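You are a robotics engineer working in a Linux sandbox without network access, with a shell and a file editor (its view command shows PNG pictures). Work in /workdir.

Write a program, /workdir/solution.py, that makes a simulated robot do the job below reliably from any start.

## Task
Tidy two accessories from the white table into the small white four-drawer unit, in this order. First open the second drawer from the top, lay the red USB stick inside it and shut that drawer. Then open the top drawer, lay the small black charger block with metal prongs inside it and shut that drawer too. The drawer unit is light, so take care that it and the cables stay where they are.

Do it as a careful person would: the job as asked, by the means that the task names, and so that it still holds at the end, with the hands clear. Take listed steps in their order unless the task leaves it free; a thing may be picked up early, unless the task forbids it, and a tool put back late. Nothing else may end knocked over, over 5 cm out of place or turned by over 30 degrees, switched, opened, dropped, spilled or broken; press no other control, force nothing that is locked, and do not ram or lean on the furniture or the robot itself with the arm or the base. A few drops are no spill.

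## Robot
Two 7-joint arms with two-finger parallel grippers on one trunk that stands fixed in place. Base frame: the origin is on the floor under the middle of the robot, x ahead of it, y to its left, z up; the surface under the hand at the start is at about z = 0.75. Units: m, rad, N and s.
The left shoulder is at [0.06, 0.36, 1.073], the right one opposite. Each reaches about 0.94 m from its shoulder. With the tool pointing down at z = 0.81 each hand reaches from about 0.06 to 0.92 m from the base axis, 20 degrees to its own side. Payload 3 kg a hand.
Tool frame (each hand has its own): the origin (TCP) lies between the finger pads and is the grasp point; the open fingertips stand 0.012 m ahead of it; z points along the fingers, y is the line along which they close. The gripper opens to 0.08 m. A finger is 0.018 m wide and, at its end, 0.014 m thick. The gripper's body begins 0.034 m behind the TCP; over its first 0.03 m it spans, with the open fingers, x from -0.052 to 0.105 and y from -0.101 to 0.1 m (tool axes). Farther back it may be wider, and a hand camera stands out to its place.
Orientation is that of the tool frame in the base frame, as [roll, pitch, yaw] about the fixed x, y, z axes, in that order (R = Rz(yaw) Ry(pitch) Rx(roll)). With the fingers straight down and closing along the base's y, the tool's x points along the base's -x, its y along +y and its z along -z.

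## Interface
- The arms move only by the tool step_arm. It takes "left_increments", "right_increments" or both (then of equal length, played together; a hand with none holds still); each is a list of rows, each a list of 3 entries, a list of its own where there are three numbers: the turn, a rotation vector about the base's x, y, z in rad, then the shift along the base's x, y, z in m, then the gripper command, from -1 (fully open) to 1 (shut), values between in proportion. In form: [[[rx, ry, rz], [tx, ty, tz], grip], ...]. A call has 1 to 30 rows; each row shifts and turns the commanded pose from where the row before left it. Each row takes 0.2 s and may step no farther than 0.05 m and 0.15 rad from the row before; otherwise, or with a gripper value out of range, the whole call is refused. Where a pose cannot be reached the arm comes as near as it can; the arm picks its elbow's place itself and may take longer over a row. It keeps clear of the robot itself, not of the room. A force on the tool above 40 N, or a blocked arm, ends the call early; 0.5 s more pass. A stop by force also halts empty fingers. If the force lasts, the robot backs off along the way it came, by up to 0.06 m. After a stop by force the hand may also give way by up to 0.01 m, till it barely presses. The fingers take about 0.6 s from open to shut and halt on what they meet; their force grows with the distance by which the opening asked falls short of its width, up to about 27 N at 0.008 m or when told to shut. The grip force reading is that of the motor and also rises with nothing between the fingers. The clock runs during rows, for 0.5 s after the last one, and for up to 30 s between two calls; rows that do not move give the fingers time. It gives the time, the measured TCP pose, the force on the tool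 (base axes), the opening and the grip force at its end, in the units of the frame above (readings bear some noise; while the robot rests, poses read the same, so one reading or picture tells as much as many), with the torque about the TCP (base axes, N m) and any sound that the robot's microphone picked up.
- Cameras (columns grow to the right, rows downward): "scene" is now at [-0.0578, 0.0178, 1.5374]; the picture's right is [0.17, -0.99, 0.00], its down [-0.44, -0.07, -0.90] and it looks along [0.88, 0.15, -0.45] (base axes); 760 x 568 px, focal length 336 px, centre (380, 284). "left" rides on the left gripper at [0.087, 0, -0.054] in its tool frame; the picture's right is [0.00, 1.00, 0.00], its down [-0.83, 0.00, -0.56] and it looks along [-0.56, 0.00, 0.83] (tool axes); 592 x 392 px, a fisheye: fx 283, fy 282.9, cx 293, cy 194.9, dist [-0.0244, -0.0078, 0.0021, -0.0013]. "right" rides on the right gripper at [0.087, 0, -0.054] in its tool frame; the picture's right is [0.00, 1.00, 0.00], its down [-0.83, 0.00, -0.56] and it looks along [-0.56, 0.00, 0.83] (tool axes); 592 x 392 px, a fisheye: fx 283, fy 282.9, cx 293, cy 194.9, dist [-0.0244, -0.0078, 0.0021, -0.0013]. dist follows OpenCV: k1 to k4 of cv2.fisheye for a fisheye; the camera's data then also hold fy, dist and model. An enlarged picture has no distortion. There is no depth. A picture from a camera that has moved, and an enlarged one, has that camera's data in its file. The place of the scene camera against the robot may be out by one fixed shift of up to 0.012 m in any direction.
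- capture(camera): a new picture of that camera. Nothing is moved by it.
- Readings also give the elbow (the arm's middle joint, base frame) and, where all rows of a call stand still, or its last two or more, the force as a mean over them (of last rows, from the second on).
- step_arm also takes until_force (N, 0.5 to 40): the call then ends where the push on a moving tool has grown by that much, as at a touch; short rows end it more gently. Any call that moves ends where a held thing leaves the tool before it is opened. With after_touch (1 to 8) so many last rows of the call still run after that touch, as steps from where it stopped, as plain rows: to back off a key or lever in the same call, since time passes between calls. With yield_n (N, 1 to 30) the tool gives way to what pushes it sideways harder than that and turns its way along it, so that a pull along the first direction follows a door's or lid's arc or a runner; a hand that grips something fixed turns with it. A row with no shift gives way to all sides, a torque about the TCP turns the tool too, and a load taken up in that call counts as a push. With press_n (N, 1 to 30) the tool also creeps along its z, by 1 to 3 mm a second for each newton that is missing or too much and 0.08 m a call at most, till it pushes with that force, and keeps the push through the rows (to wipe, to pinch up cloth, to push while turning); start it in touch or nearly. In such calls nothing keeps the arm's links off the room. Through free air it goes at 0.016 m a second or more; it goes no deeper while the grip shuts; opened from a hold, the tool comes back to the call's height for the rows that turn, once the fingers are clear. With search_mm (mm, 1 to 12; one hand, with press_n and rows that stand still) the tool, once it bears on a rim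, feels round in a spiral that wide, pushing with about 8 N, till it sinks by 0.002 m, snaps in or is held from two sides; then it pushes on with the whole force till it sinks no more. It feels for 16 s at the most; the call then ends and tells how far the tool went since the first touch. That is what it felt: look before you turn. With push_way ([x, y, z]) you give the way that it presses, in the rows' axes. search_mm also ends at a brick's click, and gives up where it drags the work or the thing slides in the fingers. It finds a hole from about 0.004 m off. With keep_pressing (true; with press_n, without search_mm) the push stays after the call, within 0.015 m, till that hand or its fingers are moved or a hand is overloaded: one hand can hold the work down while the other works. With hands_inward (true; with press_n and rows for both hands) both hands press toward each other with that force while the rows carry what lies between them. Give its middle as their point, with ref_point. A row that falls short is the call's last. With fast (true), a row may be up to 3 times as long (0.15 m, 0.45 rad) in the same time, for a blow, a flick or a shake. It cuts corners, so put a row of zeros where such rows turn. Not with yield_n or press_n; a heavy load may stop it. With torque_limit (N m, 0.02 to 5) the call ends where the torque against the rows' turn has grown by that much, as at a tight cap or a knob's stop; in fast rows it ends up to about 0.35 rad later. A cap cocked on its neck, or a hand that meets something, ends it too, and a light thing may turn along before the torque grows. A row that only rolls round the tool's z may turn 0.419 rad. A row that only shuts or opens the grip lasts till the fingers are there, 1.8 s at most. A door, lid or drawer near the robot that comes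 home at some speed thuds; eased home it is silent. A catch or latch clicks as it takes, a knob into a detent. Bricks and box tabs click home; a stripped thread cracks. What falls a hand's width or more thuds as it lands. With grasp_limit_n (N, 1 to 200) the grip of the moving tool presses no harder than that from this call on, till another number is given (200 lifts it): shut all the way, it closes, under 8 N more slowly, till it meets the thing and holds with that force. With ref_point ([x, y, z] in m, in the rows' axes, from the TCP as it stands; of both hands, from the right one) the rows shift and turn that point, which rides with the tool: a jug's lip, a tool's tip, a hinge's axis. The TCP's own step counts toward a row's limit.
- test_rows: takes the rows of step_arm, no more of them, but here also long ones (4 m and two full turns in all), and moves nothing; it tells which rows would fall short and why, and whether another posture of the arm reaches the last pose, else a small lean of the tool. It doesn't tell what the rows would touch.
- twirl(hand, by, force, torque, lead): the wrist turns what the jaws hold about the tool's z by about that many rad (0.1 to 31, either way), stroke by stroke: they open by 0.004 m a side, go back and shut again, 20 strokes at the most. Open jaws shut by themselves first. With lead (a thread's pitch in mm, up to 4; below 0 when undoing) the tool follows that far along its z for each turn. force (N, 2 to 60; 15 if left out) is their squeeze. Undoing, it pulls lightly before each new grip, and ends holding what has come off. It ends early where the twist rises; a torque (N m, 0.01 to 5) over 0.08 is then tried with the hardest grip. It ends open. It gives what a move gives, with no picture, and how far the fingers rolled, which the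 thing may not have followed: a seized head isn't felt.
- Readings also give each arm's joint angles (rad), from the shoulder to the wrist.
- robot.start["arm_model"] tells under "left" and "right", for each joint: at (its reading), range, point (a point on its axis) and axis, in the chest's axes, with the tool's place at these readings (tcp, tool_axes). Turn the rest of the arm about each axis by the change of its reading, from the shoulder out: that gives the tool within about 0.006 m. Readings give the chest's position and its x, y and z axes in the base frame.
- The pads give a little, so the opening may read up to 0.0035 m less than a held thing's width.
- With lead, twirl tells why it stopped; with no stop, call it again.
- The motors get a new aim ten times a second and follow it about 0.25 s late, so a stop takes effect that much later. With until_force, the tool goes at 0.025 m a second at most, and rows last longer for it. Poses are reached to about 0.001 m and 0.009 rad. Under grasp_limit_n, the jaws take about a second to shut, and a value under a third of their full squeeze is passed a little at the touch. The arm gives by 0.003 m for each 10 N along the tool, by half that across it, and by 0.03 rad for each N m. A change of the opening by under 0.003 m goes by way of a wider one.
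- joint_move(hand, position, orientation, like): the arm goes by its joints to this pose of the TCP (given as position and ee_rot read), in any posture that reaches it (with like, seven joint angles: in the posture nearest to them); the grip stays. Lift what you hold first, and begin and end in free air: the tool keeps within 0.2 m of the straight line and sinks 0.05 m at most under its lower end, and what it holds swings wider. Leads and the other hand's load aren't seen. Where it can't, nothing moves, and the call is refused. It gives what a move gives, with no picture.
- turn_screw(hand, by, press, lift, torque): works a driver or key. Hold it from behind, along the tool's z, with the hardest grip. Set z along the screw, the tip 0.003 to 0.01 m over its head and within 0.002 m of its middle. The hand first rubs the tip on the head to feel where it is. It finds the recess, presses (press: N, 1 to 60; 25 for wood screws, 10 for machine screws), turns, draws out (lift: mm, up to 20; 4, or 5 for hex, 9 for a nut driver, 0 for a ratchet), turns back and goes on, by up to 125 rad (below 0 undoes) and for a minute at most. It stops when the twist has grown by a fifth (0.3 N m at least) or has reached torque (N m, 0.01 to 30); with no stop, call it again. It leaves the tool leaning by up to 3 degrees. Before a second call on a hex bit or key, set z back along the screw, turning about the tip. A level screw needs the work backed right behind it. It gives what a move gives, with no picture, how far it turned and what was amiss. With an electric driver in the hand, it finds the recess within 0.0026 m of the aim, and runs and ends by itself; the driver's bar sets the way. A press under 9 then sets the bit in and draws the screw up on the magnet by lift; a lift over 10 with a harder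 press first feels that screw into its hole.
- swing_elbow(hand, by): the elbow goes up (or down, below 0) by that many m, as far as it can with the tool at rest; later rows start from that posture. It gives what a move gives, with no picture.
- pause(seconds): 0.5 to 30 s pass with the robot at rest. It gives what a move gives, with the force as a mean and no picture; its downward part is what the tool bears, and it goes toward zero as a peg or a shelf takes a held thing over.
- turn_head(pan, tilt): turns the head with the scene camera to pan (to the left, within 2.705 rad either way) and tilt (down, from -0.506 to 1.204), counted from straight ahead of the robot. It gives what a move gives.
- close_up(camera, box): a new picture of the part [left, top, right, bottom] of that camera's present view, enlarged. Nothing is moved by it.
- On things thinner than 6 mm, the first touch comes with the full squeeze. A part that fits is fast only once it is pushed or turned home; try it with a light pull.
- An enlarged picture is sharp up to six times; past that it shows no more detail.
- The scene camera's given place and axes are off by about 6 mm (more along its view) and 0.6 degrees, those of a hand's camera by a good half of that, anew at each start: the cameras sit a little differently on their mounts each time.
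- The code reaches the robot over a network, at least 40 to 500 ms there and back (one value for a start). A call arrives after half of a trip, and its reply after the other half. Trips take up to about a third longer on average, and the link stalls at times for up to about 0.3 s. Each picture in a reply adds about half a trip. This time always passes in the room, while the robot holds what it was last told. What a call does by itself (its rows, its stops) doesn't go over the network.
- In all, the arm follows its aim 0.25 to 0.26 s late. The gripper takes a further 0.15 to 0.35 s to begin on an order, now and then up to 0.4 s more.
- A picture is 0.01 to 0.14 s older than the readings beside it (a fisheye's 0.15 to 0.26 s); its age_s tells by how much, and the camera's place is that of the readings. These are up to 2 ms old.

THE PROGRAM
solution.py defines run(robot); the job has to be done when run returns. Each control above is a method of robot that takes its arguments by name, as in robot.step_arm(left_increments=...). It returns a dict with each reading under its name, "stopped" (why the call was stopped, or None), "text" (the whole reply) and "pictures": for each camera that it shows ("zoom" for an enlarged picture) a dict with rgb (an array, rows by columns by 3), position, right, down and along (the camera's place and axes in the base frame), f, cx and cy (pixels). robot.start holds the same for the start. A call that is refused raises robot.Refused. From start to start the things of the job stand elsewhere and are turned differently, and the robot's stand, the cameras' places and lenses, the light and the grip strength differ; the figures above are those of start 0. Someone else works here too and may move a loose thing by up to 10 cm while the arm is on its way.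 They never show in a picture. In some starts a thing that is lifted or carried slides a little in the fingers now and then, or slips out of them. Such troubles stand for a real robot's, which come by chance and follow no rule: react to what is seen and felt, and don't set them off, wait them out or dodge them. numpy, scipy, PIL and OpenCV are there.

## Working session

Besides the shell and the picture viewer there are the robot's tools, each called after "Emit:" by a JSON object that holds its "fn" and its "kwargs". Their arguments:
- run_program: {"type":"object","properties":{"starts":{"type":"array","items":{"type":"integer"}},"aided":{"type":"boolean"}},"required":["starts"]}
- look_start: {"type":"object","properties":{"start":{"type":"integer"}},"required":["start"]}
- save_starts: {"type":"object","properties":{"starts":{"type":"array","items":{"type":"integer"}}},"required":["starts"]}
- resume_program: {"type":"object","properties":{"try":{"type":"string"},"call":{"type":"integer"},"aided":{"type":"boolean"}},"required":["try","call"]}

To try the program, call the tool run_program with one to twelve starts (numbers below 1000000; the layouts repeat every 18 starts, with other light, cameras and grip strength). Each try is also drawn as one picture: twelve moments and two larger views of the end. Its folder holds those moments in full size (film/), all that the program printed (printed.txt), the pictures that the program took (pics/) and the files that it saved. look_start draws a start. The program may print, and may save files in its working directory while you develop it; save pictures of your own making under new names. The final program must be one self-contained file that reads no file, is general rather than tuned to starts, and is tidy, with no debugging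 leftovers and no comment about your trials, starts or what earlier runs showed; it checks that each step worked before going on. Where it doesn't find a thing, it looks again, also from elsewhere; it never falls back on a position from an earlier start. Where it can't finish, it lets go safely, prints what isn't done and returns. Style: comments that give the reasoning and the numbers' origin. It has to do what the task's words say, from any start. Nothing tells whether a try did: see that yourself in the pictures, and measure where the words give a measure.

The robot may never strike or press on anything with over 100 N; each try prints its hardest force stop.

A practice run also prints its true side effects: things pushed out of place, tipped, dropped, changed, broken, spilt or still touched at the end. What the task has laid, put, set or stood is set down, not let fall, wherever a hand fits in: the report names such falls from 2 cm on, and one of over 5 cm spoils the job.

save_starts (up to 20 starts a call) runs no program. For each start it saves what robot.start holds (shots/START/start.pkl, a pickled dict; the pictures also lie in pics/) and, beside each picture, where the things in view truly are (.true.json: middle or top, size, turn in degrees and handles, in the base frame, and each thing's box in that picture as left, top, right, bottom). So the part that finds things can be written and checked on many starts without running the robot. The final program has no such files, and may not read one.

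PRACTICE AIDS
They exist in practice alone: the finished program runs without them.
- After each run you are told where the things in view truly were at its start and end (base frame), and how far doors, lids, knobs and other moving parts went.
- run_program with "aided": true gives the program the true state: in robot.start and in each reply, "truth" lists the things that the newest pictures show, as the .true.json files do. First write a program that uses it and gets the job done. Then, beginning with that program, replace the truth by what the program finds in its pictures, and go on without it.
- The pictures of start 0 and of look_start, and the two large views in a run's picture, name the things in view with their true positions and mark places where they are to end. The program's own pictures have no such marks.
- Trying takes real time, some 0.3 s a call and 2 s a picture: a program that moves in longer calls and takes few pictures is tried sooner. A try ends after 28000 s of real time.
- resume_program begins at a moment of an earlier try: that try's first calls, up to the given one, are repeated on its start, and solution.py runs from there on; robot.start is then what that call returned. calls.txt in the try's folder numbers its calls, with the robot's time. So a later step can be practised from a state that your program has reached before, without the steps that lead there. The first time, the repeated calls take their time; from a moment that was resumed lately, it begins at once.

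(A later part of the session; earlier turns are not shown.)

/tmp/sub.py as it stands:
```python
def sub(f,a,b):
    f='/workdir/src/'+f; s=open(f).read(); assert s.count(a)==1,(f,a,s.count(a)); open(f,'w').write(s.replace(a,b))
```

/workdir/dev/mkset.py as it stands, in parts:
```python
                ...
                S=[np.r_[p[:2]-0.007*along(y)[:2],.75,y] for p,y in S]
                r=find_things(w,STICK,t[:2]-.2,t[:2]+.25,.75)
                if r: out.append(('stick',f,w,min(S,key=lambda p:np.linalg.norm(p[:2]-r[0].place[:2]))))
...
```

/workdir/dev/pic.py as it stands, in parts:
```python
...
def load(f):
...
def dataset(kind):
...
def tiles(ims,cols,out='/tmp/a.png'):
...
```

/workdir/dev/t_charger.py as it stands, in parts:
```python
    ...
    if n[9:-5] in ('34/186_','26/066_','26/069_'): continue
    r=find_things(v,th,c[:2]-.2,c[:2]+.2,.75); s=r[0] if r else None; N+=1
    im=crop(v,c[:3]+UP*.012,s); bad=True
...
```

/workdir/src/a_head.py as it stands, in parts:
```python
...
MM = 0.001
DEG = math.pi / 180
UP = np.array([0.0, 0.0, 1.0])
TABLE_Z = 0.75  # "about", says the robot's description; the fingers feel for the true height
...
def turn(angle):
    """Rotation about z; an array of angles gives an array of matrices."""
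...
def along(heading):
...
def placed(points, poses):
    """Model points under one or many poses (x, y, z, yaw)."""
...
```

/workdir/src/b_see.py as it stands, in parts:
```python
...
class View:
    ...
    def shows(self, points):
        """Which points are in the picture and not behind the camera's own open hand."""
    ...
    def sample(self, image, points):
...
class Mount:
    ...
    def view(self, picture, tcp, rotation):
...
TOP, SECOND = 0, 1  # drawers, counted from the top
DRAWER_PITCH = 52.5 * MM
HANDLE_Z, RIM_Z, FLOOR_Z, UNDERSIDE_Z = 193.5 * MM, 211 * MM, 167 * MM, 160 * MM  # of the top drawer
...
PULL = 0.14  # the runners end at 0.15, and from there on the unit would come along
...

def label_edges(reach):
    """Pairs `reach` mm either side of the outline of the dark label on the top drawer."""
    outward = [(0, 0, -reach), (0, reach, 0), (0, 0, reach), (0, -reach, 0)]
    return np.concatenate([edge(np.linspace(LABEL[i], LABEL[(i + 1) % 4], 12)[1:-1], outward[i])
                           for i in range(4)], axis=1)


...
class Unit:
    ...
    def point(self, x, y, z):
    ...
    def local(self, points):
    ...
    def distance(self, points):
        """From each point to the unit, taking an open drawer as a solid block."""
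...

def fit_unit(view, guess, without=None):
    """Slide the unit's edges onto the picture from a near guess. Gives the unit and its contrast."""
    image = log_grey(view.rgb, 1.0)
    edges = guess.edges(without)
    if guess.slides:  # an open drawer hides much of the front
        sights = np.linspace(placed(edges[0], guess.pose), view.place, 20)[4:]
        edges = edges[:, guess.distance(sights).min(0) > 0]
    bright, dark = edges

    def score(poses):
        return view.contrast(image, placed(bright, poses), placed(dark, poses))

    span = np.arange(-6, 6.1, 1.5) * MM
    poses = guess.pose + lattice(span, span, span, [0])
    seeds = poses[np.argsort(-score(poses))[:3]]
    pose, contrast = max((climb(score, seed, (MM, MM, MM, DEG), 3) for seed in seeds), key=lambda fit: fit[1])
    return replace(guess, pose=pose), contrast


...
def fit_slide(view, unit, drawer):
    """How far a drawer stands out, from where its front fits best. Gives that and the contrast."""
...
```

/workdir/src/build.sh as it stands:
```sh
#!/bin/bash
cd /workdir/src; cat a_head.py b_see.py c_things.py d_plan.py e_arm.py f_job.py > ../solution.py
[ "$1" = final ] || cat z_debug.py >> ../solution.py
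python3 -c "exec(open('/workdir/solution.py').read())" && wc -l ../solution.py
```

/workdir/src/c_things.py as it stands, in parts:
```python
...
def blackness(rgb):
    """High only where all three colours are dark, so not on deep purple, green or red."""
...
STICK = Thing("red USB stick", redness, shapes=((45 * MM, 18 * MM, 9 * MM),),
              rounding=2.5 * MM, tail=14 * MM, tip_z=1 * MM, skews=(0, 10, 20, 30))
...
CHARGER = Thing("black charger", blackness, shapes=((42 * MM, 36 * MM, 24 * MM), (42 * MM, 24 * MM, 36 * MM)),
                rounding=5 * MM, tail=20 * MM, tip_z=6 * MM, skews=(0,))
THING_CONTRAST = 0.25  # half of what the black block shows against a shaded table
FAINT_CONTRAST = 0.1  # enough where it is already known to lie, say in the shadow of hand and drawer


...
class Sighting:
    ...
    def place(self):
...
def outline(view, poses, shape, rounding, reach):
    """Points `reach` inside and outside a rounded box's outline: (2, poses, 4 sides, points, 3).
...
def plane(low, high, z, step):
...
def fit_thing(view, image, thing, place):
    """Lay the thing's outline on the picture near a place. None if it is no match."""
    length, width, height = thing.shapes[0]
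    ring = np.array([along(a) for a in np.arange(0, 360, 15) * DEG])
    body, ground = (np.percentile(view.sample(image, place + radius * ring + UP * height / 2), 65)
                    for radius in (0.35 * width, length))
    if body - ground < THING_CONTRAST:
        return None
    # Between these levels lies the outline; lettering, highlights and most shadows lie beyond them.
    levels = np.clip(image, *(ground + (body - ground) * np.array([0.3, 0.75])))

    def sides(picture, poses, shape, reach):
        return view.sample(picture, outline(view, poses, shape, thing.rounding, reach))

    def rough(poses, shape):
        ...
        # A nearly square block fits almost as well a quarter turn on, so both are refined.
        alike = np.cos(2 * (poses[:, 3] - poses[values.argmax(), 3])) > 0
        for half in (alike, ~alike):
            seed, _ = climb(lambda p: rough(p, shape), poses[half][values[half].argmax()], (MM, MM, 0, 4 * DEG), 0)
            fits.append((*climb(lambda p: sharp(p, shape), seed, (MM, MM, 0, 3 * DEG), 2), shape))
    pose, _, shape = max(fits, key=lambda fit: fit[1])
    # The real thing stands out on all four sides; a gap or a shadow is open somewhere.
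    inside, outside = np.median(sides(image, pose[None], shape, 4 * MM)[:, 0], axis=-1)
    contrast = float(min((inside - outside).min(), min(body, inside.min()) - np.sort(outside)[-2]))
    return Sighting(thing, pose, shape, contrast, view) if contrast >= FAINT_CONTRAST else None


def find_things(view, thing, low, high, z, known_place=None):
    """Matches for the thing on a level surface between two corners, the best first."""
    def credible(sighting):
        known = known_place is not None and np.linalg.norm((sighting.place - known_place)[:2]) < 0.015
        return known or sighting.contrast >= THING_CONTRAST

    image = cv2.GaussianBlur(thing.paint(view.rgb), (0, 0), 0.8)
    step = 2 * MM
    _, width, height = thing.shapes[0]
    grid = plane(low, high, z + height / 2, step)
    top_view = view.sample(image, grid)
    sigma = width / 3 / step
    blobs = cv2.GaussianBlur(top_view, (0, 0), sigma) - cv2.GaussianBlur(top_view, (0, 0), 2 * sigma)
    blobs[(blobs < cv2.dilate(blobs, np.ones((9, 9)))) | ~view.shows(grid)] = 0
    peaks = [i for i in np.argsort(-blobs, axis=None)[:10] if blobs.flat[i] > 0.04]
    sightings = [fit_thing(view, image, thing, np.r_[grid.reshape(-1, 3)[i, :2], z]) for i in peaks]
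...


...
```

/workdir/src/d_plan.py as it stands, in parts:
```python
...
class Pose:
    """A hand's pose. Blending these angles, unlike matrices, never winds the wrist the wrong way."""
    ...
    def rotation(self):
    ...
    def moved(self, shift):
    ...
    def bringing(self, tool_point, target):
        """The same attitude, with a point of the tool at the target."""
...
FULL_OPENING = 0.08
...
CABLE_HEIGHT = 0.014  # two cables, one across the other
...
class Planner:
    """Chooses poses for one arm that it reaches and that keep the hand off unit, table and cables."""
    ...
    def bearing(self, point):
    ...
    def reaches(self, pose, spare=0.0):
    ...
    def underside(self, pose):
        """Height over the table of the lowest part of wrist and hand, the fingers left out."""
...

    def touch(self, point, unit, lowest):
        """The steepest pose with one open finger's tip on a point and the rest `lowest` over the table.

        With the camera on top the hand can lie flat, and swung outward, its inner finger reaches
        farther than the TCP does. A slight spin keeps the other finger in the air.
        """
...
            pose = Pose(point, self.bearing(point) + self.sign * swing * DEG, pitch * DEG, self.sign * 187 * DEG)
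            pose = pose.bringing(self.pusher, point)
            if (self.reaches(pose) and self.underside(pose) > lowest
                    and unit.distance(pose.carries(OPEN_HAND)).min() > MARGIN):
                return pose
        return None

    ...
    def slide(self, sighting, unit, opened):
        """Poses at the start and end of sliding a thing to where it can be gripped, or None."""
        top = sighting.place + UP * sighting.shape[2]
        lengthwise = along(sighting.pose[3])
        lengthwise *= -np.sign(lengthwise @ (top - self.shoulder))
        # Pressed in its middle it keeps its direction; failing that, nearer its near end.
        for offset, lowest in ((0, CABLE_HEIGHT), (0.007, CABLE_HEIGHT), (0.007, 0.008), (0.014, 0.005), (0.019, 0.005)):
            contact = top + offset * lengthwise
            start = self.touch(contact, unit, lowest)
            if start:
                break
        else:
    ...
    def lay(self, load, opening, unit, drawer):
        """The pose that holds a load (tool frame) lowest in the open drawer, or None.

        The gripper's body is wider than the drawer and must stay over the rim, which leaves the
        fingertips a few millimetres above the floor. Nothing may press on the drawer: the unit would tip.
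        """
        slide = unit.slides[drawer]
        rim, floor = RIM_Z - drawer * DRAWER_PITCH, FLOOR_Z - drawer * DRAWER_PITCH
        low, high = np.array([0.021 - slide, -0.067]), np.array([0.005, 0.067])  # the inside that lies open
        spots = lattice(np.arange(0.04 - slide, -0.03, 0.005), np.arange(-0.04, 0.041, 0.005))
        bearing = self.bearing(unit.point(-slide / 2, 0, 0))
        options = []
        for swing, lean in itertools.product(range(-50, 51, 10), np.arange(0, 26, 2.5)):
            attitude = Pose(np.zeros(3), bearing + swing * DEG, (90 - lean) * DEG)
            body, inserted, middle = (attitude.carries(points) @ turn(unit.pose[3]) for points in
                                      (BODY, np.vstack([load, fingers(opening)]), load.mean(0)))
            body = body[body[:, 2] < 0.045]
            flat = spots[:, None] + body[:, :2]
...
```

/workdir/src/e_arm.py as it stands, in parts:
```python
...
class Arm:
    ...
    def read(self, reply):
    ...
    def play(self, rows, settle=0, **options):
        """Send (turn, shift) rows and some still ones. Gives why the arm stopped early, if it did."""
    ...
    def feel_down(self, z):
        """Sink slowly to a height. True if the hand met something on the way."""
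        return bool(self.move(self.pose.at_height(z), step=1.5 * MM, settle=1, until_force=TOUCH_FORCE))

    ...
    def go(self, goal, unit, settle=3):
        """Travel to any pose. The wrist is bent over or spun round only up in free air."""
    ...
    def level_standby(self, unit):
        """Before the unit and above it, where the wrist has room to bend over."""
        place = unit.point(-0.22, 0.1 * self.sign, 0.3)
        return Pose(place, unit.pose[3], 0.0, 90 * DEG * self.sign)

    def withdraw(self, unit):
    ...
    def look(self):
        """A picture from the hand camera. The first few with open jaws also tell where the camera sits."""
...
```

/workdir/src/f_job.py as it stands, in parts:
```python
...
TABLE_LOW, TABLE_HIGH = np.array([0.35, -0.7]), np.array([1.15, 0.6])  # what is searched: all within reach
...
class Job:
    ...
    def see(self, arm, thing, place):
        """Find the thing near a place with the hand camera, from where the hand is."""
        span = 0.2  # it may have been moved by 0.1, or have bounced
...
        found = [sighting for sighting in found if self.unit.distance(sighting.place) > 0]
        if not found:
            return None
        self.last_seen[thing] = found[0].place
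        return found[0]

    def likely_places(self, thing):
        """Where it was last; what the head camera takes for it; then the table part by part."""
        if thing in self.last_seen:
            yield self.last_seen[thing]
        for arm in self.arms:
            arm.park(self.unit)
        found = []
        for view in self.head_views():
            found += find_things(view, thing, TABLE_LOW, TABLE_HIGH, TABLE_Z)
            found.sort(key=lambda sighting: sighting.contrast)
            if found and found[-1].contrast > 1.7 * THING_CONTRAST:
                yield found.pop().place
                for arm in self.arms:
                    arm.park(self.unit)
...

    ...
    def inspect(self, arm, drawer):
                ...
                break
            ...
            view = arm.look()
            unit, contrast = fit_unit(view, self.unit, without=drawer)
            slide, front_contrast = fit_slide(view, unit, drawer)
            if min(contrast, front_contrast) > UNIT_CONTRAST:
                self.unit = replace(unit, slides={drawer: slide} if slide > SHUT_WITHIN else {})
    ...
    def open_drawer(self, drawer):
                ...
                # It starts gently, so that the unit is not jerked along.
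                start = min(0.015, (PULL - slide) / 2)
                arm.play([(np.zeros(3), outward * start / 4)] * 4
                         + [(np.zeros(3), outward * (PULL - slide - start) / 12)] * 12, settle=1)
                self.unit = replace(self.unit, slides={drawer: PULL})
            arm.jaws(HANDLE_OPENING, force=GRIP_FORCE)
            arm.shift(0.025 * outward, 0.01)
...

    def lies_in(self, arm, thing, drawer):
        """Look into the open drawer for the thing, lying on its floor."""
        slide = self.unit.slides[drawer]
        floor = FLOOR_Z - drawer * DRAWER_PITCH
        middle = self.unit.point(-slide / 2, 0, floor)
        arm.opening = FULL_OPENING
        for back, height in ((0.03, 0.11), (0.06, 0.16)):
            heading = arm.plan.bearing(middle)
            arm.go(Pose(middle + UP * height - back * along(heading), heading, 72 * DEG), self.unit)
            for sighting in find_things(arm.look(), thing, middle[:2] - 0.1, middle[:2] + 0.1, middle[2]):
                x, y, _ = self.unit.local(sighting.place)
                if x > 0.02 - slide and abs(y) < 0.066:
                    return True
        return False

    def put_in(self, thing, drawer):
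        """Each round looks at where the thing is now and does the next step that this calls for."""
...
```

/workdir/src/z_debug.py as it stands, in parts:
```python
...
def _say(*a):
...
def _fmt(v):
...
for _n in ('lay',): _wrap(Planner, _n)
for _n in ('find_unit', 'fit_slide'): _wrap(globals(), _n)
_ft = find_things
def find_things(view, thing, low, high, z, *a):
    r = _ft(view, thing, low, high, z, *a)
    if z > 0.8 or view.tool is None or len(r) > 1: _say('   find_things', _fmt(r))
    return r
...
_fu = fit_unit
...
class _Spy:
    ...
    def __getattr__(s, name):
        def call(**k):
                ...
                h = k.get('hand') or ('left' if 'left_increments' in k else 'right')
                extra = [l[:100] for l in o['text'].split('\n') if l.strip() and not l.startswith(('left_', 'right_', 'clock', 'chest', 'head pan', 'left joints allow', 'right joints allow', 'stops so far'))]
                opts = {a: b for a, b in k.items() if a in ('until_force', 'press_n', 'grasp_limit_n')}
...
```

View /tmp/a.png

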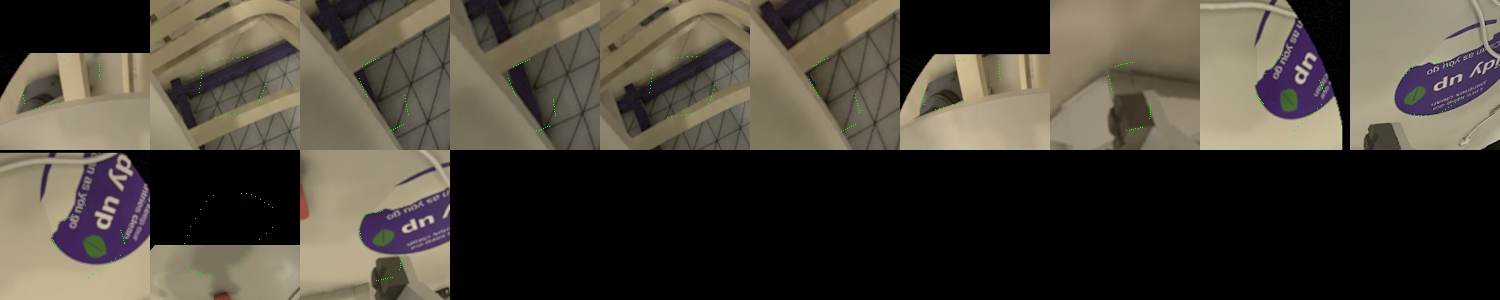

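```bash
cd /workdir/src; python3 - <<'EOF'
exec(open('/tmp/sub.py').read())
C='c_things.py'
sub(C, '''THING_CONTRAST = 0.25  # half of what the black block shows against a shaded table
FAINT_CONTRAST = 0.1  # enough where it is already known to lie, say in the shadow of hand and drawer
''', '''# Contrasts are logarithms of brightness ratios. Even in shadow both things stand out by 0.5 or more.
CLEAR_CONTRAST = 0.38  # more than purple print, or the floor between a chair's slats
FAINT_CONTRAST = 0.2  # enough as a hint, or where the thing is already known to lie
''')
sub(C, "    if body - ground < THING_CONTRAST:", "    if body - ground < FAINT_CONTRAST:")
sub(C, '''    contrast = float(min((inside - outside).min(), min(body, inside.min()) - np.sort(outside)[-2]))
    return Sighting(thing, pose, shape, contrast, view) if contrast >= FAINT_CONTRAST else None
''', '''    contrast = float(min(body - ground, *(inside - outside), min(body, *inside) - np.sort(outside)[-2]))
    whole = view.shows(outline(view, pose[None], shape, thing.rounding, 0)).mean() > 0.8
    return Sighting(thing, pose, shape, contrast, view) if whole and contrast >= FAINT_CONTRAST else None
''')
sub(C, '''def find_things(view, thing, low, high, z, known_place=None):
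    """Matches for the thing on a level surface between two corners, the best first."""
    def credible(sighting):
        known = known_place is not None and np.linalg.norm((sighting.place - known_place)[:2]) < 0.015
        return known or sighting.contrast >= THING_CONTRAST

''', '''def find_things(view, thing, low, high):
    """Matches for the thing on the table between two corners, the best first."""
''')
sub(C, "grid = plane(low, high, z + height / 2, step)", "grid = plane(low, high, TABLE_Z + height / 2, step)")
sub(C, "np.r_[grid.reshape(-1, 3)[i, :2], z]", "np.r_[grid.reshape(-1, 3)[i, :2], TABLE_Z]")
sub(C, '''    return sorted(filter(credible, filter(None, sightings)), key=lambda sighting: -sighting.contrast)
''', '''    return sorted(filter(None, sightings), key=lambda sighting: -sighting.contrast)


def share_in_drawer(view, thing, unit, drawer):
    """How much of the thing shows inside an open drawer, as a share of its top face.

    The drawer is white and otherwise empty, so colour is enough, even where a wall hides a part.
    """
    length, width, height = thing.shapes[0]
    low, high = inside_of(unit.slides[drawer])
    step = 2 * MM
    grid = plane(low, high, FLOOR_Z - drawer * DRAWER_PITCH + height, step)
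    paint = view.sample(thing.paint(view.rgb), placed(grid, unit.pose))
    sights = unit.local(view.place) - grid
    at_rim = (grid + sights * (RIM_Z - FLOOR_Z - height) / sights[..., 2:])[..., :2]
    seen = ((at_rim > low) & (at_rim < high)).all(-1)
    return (seen & (paint - np.median(paint) > CLEAR_CONTRAST)).sum() * step ** 2 / (length * width)
''')
sub('b_see.py', '''def label_edges(reach):''', '''def inside_of(slide):
    """Two corners (x, y) of the part of a drawer that lies open to the sky when it stands out so far."""
    return np.array([0.021 - slide, -0.067]), np.array([0.005, 0.067])


def label_edges(reach):''')
sub('d_plan.py', "        low, high = np.array([0.021 - slide, -0.067]), np.array([0.005, 0.067])  # the inside that lies open\n", "        low, high = inside_of(slide)\n")
F='f_job.py'
sub(F, '''        found = find_things(arm.look(), thing, place[:2] - span, place[:2] + span, TABLE_Z, self.last_seen.get(thing))
        found = [sighting for sighting in found if self.unit.distance(sighting.place) > 0]
        if not found:
            return None
        self.last_seen[thing] = found[0].place
        return found[0]
''', '''        for sighting in find_things(arm.look(), thing, place[:2] - span, place[:2] + span):
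            known = np.linalg.norm(sighting.place - self.last_seen.get(thing, np.inf)) < 0.015
            if (known or sighting.contrast > CLEAR_CONTRAST) and self.unit.distance(sighting.place) > 0:
                self.last_seen[thing] = sighting.place
                return sighting
        return None
''')
sub(F, "find_things(view, thing, TABLE_LOW, TABLE_HIGH, TABLE_Z)", "find_things(view, thing, TABLE_LOW, TABLE_HIGH)")
sub(F, "found[-1].contrast > 1.7 * THING_CONTRAST", "found[-1].contrast > CLEAR_CONTRAST")
s=open(F).read(); i=s.index('    def lies_in(self'); j=s.index('    def put_in(self')
s=s[:i]+'''    def lies_in(self, arm, thing, drawer):
        """Look into the open drawer for the thing; if need be also from higher up and from the sides."""
        middle = self.unit.point(-self.unit.slides[drawer] / 2, 0, FLOOR_Z - drawer * DRAWER_PITCH)
        arm.opening = FULL_OPENING
        for height, swing in ((0.11, 0), (0.15, -30), (0.15, 30)):
            heading = arm.plan.bearing(middle) + swing * DEG
            pose = Pose(middle + UP * height - 0.03 * along(heading), heading, 72 * DEG)
            while not arm.plan.reaches(pose):
                pose = pose.moved(-0.01 * along(arm.plan.bearing(middle)))
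            arm.go(pose, self.unit)
            if share_in_drawer(arm.look(), thing, self.unit, drawer) > 0.35:
                return True
        return False

'''+s[j:]
open(F,'w').write(s)
sub('z_debug.py', '''def find_things(view, thing, low, high, z, *a):
    r = _ft(view, thing, low, high, z, *a)
    if z > 0.8 or view.tool is None or len(r) > 1: _say('   find_things', _fmt(r))''', '''def find_things(view, thing, low, high):
    r = _ft(view, thing, low, high)
    if view.tool is None or r and np.ptp([s.place for s in r], axis=0).max() > 0.01: _say('   find_things', _fmt(r))''')
sub('z_debug.py', "for _n in ('find_unit', 'fit_slide'):", "for _n in ('find_unit', 'fit_slide', 'share_in_drawer'):")
EOF
cd ..; sed -i 's/,c\[:2\]+.2,.75)/,c[:2]+.2)/' dev/t_charger.py; sed -i 's/t\[:2\]+.25,.75)/t[:2]+.25)/' dev/mkset.py; cat > /tmp/d.py <<'EOF'
exec(open('/workdir/dev/pic.py').read())
import glob,re
for kind,dr,th,ot in (('top',TOP,CHARGER,STICK),('second',SECOND,STICK,CHARGER)):
    print(kind,[(n[9:11],round(float(share_in_drawer(v,th,Unit(c,{dr:.139}),dr)),2),round(float(share_in_drawer(v,ot,Unit(c,{dr:.139}),dr)),2)) for n,v,c in dataset(kind)])
for d in sorted(glob.glob('/workdir/runs/01[124]_start*')):
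    log=open(d+'/debug.txt').read(); v=load(sorted(glob.glob(d+'/pics/*zoom.png'))[0]); m=d[-7:]
    for th,k in ((STICK,'usb'),(CHARGER,'plug')):
        c=np.array(eval(re.search(r'TRUE %s (\[.*?\])'%k,log)[1])); r=find_things(v,th,(0.35,-0.7),(1.15,0.6))
        m+=f' | {k} '+' '.join(f'{np.linalg.norm(s.place[:2]-c[:2])*1000:.0f}mm:{s.contrast:.2f}' for s in r)
    print(m)
EOF
(python3 dev/t_charger.py > /tmp/oa &  python3 /tmp/d.py > /tmp/ob; wait); cat /tmp/oa /tmp/ob
```

```text
table 54 missed 0 mean [ 0.024 -0.631  0.264  0.673] sd [0.791 0.76  2.148 0.079] max [ 2.05   2.3   14.     0.813] minc 0.53 1.12 extra [('012_start14/137_left', 0.22), ('014_start21/119_left', 0.22), ('014_start28/159_left', 0.25), ('014_start28/159_left', 0.24)]
stick 76 missed 0 mean [ 0.875  0.342 -0.22   0.677] sd [0.992 1.254 0.751 0.07 ] max [2.8   4.7   2.75  0.807] minc 0.49 0.32 extra []
top [('1/', 1.2, 0.0), ('12', 1.24, 0.0), ('0/', 1.35, 0.0), ('11', 1.26, 0.0), ('14', 1.31, 0.0), ('4/', 1.28, 0.0), ('6/', 1.2, 0.0), ('9/', 1.26, 0.0), ('21', 1.26, 0.0), ('23', 1.29, 0.0), ('25', 1.31, 0.0), ('26', 1.3, 0.0), ('28', 1.26, 0.0), ('31', 1.27, 0.0), ('34', 1.09, 0.0), ('35', 1.31, 0.0)]
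second [('1/', 0.76, 0.4), ('12', 0.69, 0.4), ('0/', 0.7, 0.37), ('11', 0.78, 0.23), ('14', 0.76, 0.44), ('4/', 0.84, 0.53), ('6/', 0.68, 0.18), ('9/', 0.81, 0.53), ('21', 0.83, 0.24), ('23', 0.83, 0.59), ('25', 0.77, 0.22), ('26', 0.79, 0.62), ('28', 0.0, 0.51), ('28', 0.76, 0.54), ('31', 0.69, 0.42), ('34', 0.0, 2.48), ('34', 0.68, 0.38), ('35', 0.78, 0.32)]
_start1 | usb 12mm:0.71 12mm:0.71 | plug 24mm:0.71
start12 | usb  | plug 38mm:0.72
_start0 | usb 39mm:0.68 39mm:0.68 | plug 20mm:0.94 438mm:0.28
start11 | usb 9mm:0.52 9mm:0.52 | plug 3mm:0.77
start14 | usb 15mm:0.56 15mm:0.54 | plug 8mm:0.70 164mm:0.44
_start4 | usb  | plug 28mm:0.57
_start6 | usb  | plug 17mm:0.71
_start9 | usb 3mm:0.64 3mm:0.64 | plug 16mm:0.90 94mm:0.30
start20 | usb  | plug 9mm:0.62 92mm:0.23 92mm:0.21
start21 | usb  | plug 19mm:0.75 183mm:0.38 424mm:0.30 402mm:0.26
start23 | usb  | plug 10mm:0.64
start25 | usb 24mm:0.58 24mm:0.57 | plug 25mm:0.92 112mm:0.20
start26 | usb  | plug 28mm:0.66 195mm:0.22
start28 | usb  | plug 8mm:0.56 191mm:0.40
start31 | usb  | plug 23mm:0.73
start33 | usb  | plug 23mm:0.73
start34 | usb  | plug 6mm:0.62 95mm:0.23
start35 | usb 26mm:0.64 26mm:0.64 | plug 15mm:0.90
```

```bash
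cd /workdir; cat > /tmp/d.py <<'EOF'
exec(open('/workdir/dev/pic.py').read())
ims=[]
for kind,dr in (('second',SECOND),('top',TOP)):
  for n,v,c in list(dataset(kind))[::2]:
    u=Unit(c,{dr:.139}); low,high=inside_of(.139); g=placed(plane(low,high,FLOOR_Z-dr*DRAWER_PITCH+.024,MM),u.pose)
    rgb=np.dstack([v.sample(v.rgb[...,i],g) for i in range(3)]); p=v.sample(blackness(v.rgb),g); p=p-np.median(p)
    m=np.dstack([(p>t)*255 for t in(.38,.55,.7)]).astype(np.uint8); ims.append(np.vstack([rgb,m]))
tiles(ims,9)
EOF
python3 /tmp/d.py
```

```text
(no output)
```

View /tmp/a.png

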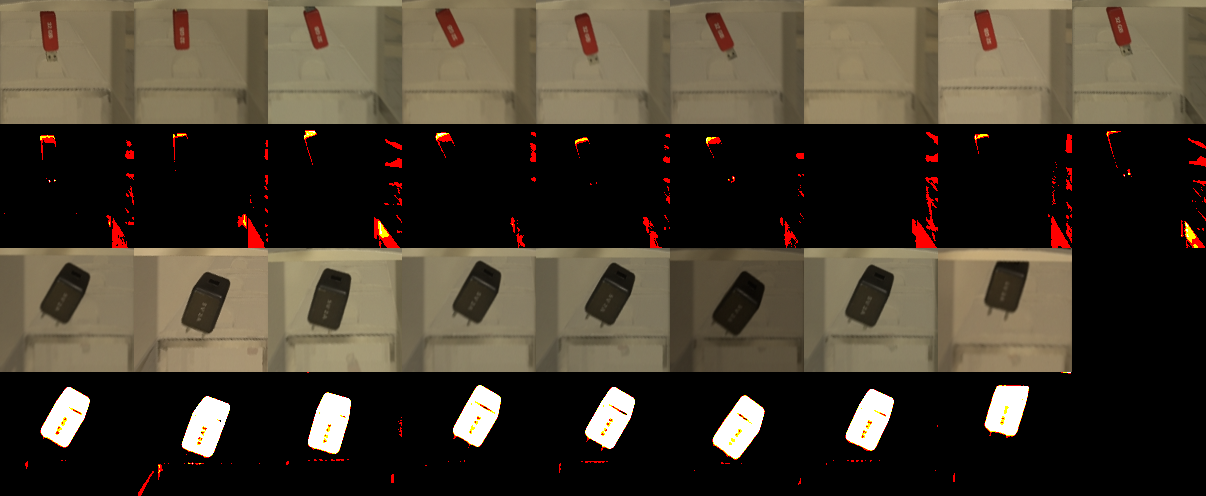

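```bash
cd /workdir; python3 - <<'EOF'
exec(open('/tmp/sub.py').read())
sub('c_things.py', "    return (seen & (paint - np.median(paint) > CLEAR_CONTRAST)).sum() * step ** 2 / (length * width)",
"    coloured = paint - np.median(paint) > 0.5  # more than the shade of a wall\n    return (seen & coloured).sum() * step ** 2 / (length * width)")
EOF
cat > /tmp/d.py <<'EOF'
exec(open('/workdir/dev/pic.py').read())
for kind,dr,th,ot in (('top',TOP,CHARGER,STICK),('second',SECOND,STICK,CHARGER)):
    print(kind,*[np.array([share_in_drawer(v,t,Unit(c,{dr:.139}),dr) for n,v,c in dataset(kind)]).round(2) for t in (th,ot)],sep='\n')
import pickle
from scipy.optimize import least_squares
st=pickle.load(open('/workdir/shots/11/start.pkl','rb'))
def fk(m,q):
    R=np.eye(3);t=np.zeros(3)
    for p,a,d in zip(m['point'],m['axis'],q-np.array(m['at'])):
        p=np.array(p);r=Rotation.from_rotvec(np.array(a)*d).as_matrix();t=t+R@(p-r@p);R=R@r
    return R@m['tcp']+t+[0,0,1.073],R@np.array(m['tool_axes']).T
like=np.array([0.47, 0.4, 0.06, 2.1, -2.51, 0.99, 1.2]); m=st['arm_model']['left']; print(np.array(m['range']).T)
def ik(P):
    f=lambda q:(lambda t,R:np.r_[(t-P.tcp)*10,Rotation.from_matrix(R@P.rotation.T).as_rotvec()*3,(q-like)*.02])(*fk(m,q))
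    return least_squares(f,like).x
for p,h in (((.61,.254,1.05),-3),((.61,.244,1.05),0),((.61,.194,1.05),0),((.66,.106,1.05),0),((.61,.1,1.05),0),((.61,.1,1.1),0),((.66,.1,1.1),0),((.61,.05,1.1),0),((.63,.144,.943),0),((.63,.144,.89),0),((.81,.144,.943),0),((.68,.006,.943),0)):
    print(p,h,ik(Pose(np.array(p),h*DEG,0,90*DEG)).round(2))
EOF
python3 /tmp/d.py
```

```text
top
[1.16 1.17 1.25 1.22 1.23 1.24 1.17 1.24 1.21 1.22 1.25 1.24 1.22 1.23 1.04 1.23]
[0. 0. 0. 0. 0. 0. 0. 0. 0. 0. 0. 0. 0. 0. 0. 0.]
second
[0.71 0.62 0.65 0.72 0.71 0.8  0.63 0.75 0.75 0.77 0.71 0.75 0.   0.7  0.61 0.   0.62 0.73]
[0.01 0.1  0.02 0.02 0.11 0.16 0.   0.04 0.03 0.1  0.01 0.03 0.02 0.04 0.   2.37 0.13 0.02]
[[-2.862 -1.728 -2.862  0.105 -2.862 -0.576 -3.648]
 [ 2.862  1.728  2.862  3.037  2.862  3.124  2.077]]
(0.61, 0.254, 1.05) -3 [ 0.33 -0.08 -0.09  2.58 -2.91  0.94  1.43]
(0.61, 0.244, 1.05) 0 [ 0.35 -0.07 -0.07  2.57 -2.8   0.96  1.36]
(0.61, 0.194, 1.05) 0 [ 0.4  -0.03 -0.01  2.52 -2.66  0.98  1.29]
(0.66, 0.106, 1.05) 0 [ 0.46  0.18  0.05  2.25 -2.51  0.97  1.17]
(0.61, 0.1, 1.05) 0 [ 0.5   0.08  0.08  2.39 -2.45  1.03  1.16]
(0.61, 0.1, 1.1) 0 [ 0.49 -0.02  0.08  2.37 -2.41  0.93  1.08]
(0.66, 0.1, 1.1) 0 [ 0.46  0.1   0.05  2.22 -2.46  0.88  1.09]
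(0.61, 0.05, 1.1) 0 [ 0.53  0.06  0.12  2.29 -2.31  0.97  1.01]
(0.63, 0.144, 0.943) 0 [ 0.46  0.33  0.03  2.39 -2.61  1.21  1.35]
(0.63, 0.144, 0.89) 0 [ 0.48  0.47  0.03  2.35 -2.62  1.3   1.4 ]
(0.81, 0.144, 0.943) 0 [ 0.35  0.68 -0.01  1.75 -2.7   0.91  1.3 ]
(0.68, 0.006, 0.943) 0 [ 0.56  0.57  0.11  1.99 -2.41  1.14  1.15]
```

```bash
cd /workdir/src; python3 - <<'EOF'
exec(open('/tmp/sub.py').read())
E='e_arm.py'; F='f_job.py'; P='d_plan.py'; B='b_see.py'
sub(E, '''        """Before the unit and above it, where the wrist has room to bend over."""
        place = unit.point(-0.22, 0.1 * self.sign, 0.3)
        return Pose(place, unit.pose[3], 0.0, 90 * DEG * self.sign)
''', '''        """Before the unit and above it. Well inward of the shoulder, joint 5 stays clear of its end."""
        return Pose(np.array([min(unit.pose[0] - 0.22, 0.66), 0.1 * self.sign, 1.08]), 0.0, 0.0, 90 * DEG * self.sign)
''')
sub(E, "step=1.5 * MM, settle=1, until_force", "step=MM, settle=1, until_force")
sub(B, '''def fit_unit(view, guess, without=None):
    """Slide the unit's edges onto the picture from a near guess. Gives the unit and its contrast."""''',
'''def fit_unit(view, guess, without=None, yaw_step=DEG):
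    """Slide the unit's edges onto the picture from a near guess. Gives the unit and its contrast."""''')
sub(B, "(MM, MM, MM, DEG), 3) for seed in seeds)", "(MM, MM, MM, yaw_step), 3) for seed in seeds)")
sub(F, '''            unit, contrast = fit_unit(view, self.unit, without=drawer)
            slide, front_contrast = fit_slide(view, unit, drawer)
''', '''            # Past an open drawer too little of the frame shows to tell its yaw anew.
            unit, contrast = fit_unit(view, self.unit, without=drawer, yaw_step=0 if self.unit.slides else DEG)
            slide, front_contrast = fit_slide(view, unit, drawer)
            if drawer in self.unit.slides:
                # If the camera bears it out, the hand that pulled knows better where the front is.
                pulled = self.unit.slides[drawer] - unit.local(self.unit.pose[:3])[0]
                slide = pulled if abs(slide - pulled) < 0.015 else slide
''')
sub(F, '''                start = min(0.015, (PULL - slide) / 2)
                arm.play([(np.zeros(3), outward * start / 4)] * 4
                         + [(np.zeros(3), outward * (PULL - slide - start) / 12)] * 12, settle=1)
                self.unit = replace(self.unit, slides={drawer: PULL})
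''', '''                gripped, start = arm.tcp, min(0.015, (PULL - slide) / 2)
                arm.play([(np.zeros(3), outward * start / 4)] * 4
                         + [(np.zeros(3), outward * (PULL - slide - start) / 12)] * 12, settle=1)
                self.unit = replace(self.unit, slides={drawer: slide + (arm.tcp - gripped) @ outward})
''')
sub(P, '''        for pitch, swing in itertools.product(range(60, 34, -5), (20, 30, 10, 40, 0, 55)):
            pose = Pose(point, self.bearing(point) + self.sign * swing * DEG, pitch * DEG, self.sign * 187 * DEG)
            pose = pose.bringing(self.pusher, point)
            if (self.reaches(pose) and self.underside(pose) > lowest
''', '''        for pitch, swing in itertools.product((60, 55, 50, 45, 42, 39, 36), (20, 30, 10, 40, 0, 55)):
            pose = Pose(point, self.bearing(point) + self.sign * swing * DEG, pitch * DEG, self.sign * 184 * DEG)
            pose = pose.bringing(self.pusher, point)
            if (self.reaches(pose, -spent) and self.underside(pose) > lowest
''')
sub(P, "def touch(self, point, unit, lowest):", "def touch(self, point, unit, lowest, spent):")
s=open(P).read(); i=s.index("        top = sighting.place + UP * sighting.shape[2]\n"); j=s.index("        else:\n            return None\n        table = FreeTable")
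s=s[:i]+'''        length, width, height = sighting.shape
        axes = turn(sighting.pose[3])
        corner = axes @ (np.sign((self.shoulder - sighting.place) @ axes) * (length / 2, width / 2 - 2.5 * MM, 0))
        # Pressed in its middle it keeps its direction. Only if that is too far is it pressed toward
        # its nearest corner, with the hand lower and the last millimetres of the arm's reach spent.
        for share, lowest, spent in ((0, CABLE_HEIGHT, 0), (0.3, CABLE_HEIGHT, 0), (0.3, 0.008, MM),
                                     (0.6, 0.005, 2 * MM), (0.8, 0.005, 2.5 * MM), (0.95, 0.004, 2.5 * MM)):
            contact = sighting.place + UP * height + share * corner
            start = self.touch(contact, unit, lowest, spent)
            if start:
                break
'''+s[j:]
open(P,'w').write(s)
sub('z_debug.py', "def fit_unit(view, guess, without=None):\n    r = _fu(view, guess, without)", "def fit_unit(view, guess, without=None, **k):\n    r = _fu(view, guess, without, **k)")
sub('z_debug.py', "l[:100] for l", "l[:160] for l")
EOF
./build.sh; cat > /tmp/r.py <<'EOF'
exec(''.join(open(f'/workdir/src/{n}.py').read() for n in('a_head','b_see','c_things','d_plan')))
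pl=Planner(-1); u=Unit(np.array([.88,0.1,.75,0]))
for a in ((0.014,0),(0.008,MM),(0.005,2*MM),(0.004,2.5*MM)):
  for r in np.arange(0.9,1.0,0.001):
    p=pl.touch(np.array([0.06+r,-0.33,0.759]),u,*a)
    if p is None: break
    last=(round(r,3),np.round(p.angles/DEG),round(pl.underside(p),4))
  print(a,last)
EOF
python3 /tmp/r.py; grep -n "locate = \|see =" /workdir/runs/014_start20/debug.txt | tail -2
```

```text
1321 ../solution.py
(0.014, 0) (np.float64(0.91), array([ -28.,   42., -184.]), np.float64(0.0176))
(0.008, 0.001) (np.float64(0.916), array([ -28.,   36., -184.]), np.float64(0.0082))
(0.005, 0.002) (np.float64(0.917), array([ -28.,   36., -184.]), np.float64(0.0082))
(0.004, 0.0025) (np.float64(0.917), array([ -28.,   36., -184.]), np.float64(0.0082))
30:   see = S[ 972.6 -188. ] 70deg w18 c0.64
31:   locate = (right,S[ 972.6 -188. ] 70deg w18 c0.64)
```

```bash
cd /workdir; ls; ls runs | tail -20; wc -l src/*; cat src/build.sh; cat /tmp/sub.py
```

```text
dev
pics
runs
shots
solution.py
src
start0
010_start1
011_start1
011_start12
012_start0
012_start11
012_start14
012_start4
012_start6
012_start9
013_start11
014_start20
014_start21
014_start23
014_start25
014_start26
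014_start28
014_start31
014_start33
014_start34
014_start35
   67 src/a_head.py
  249 src/b_see.py
    4 src/build.sh
  172 src/c_things.py
  254 src/d_plan.py
  131 src/e_arm.py
  371 src/f_job.py
   77 src/z_debug.py
 1325 total
#!/bin/bash
cd /workdir/src; cat a_head.py b_see.py c_things.py d_plan.py e_arm.py f_job.py > ../solution.py
[ "$1" = final ] || cat z_debug.py >> ../solution.py
python3 -c "exec(open('/workdir/solution.py').read())" && wc -l ../solution.py
def sub(f,a,b):
    f='/workdir/src/'+f; s=open(f).read(); assert s.count(a)==1,(f,a,s.count(a)); open(f,'w').write(s.replace(a,b))
```

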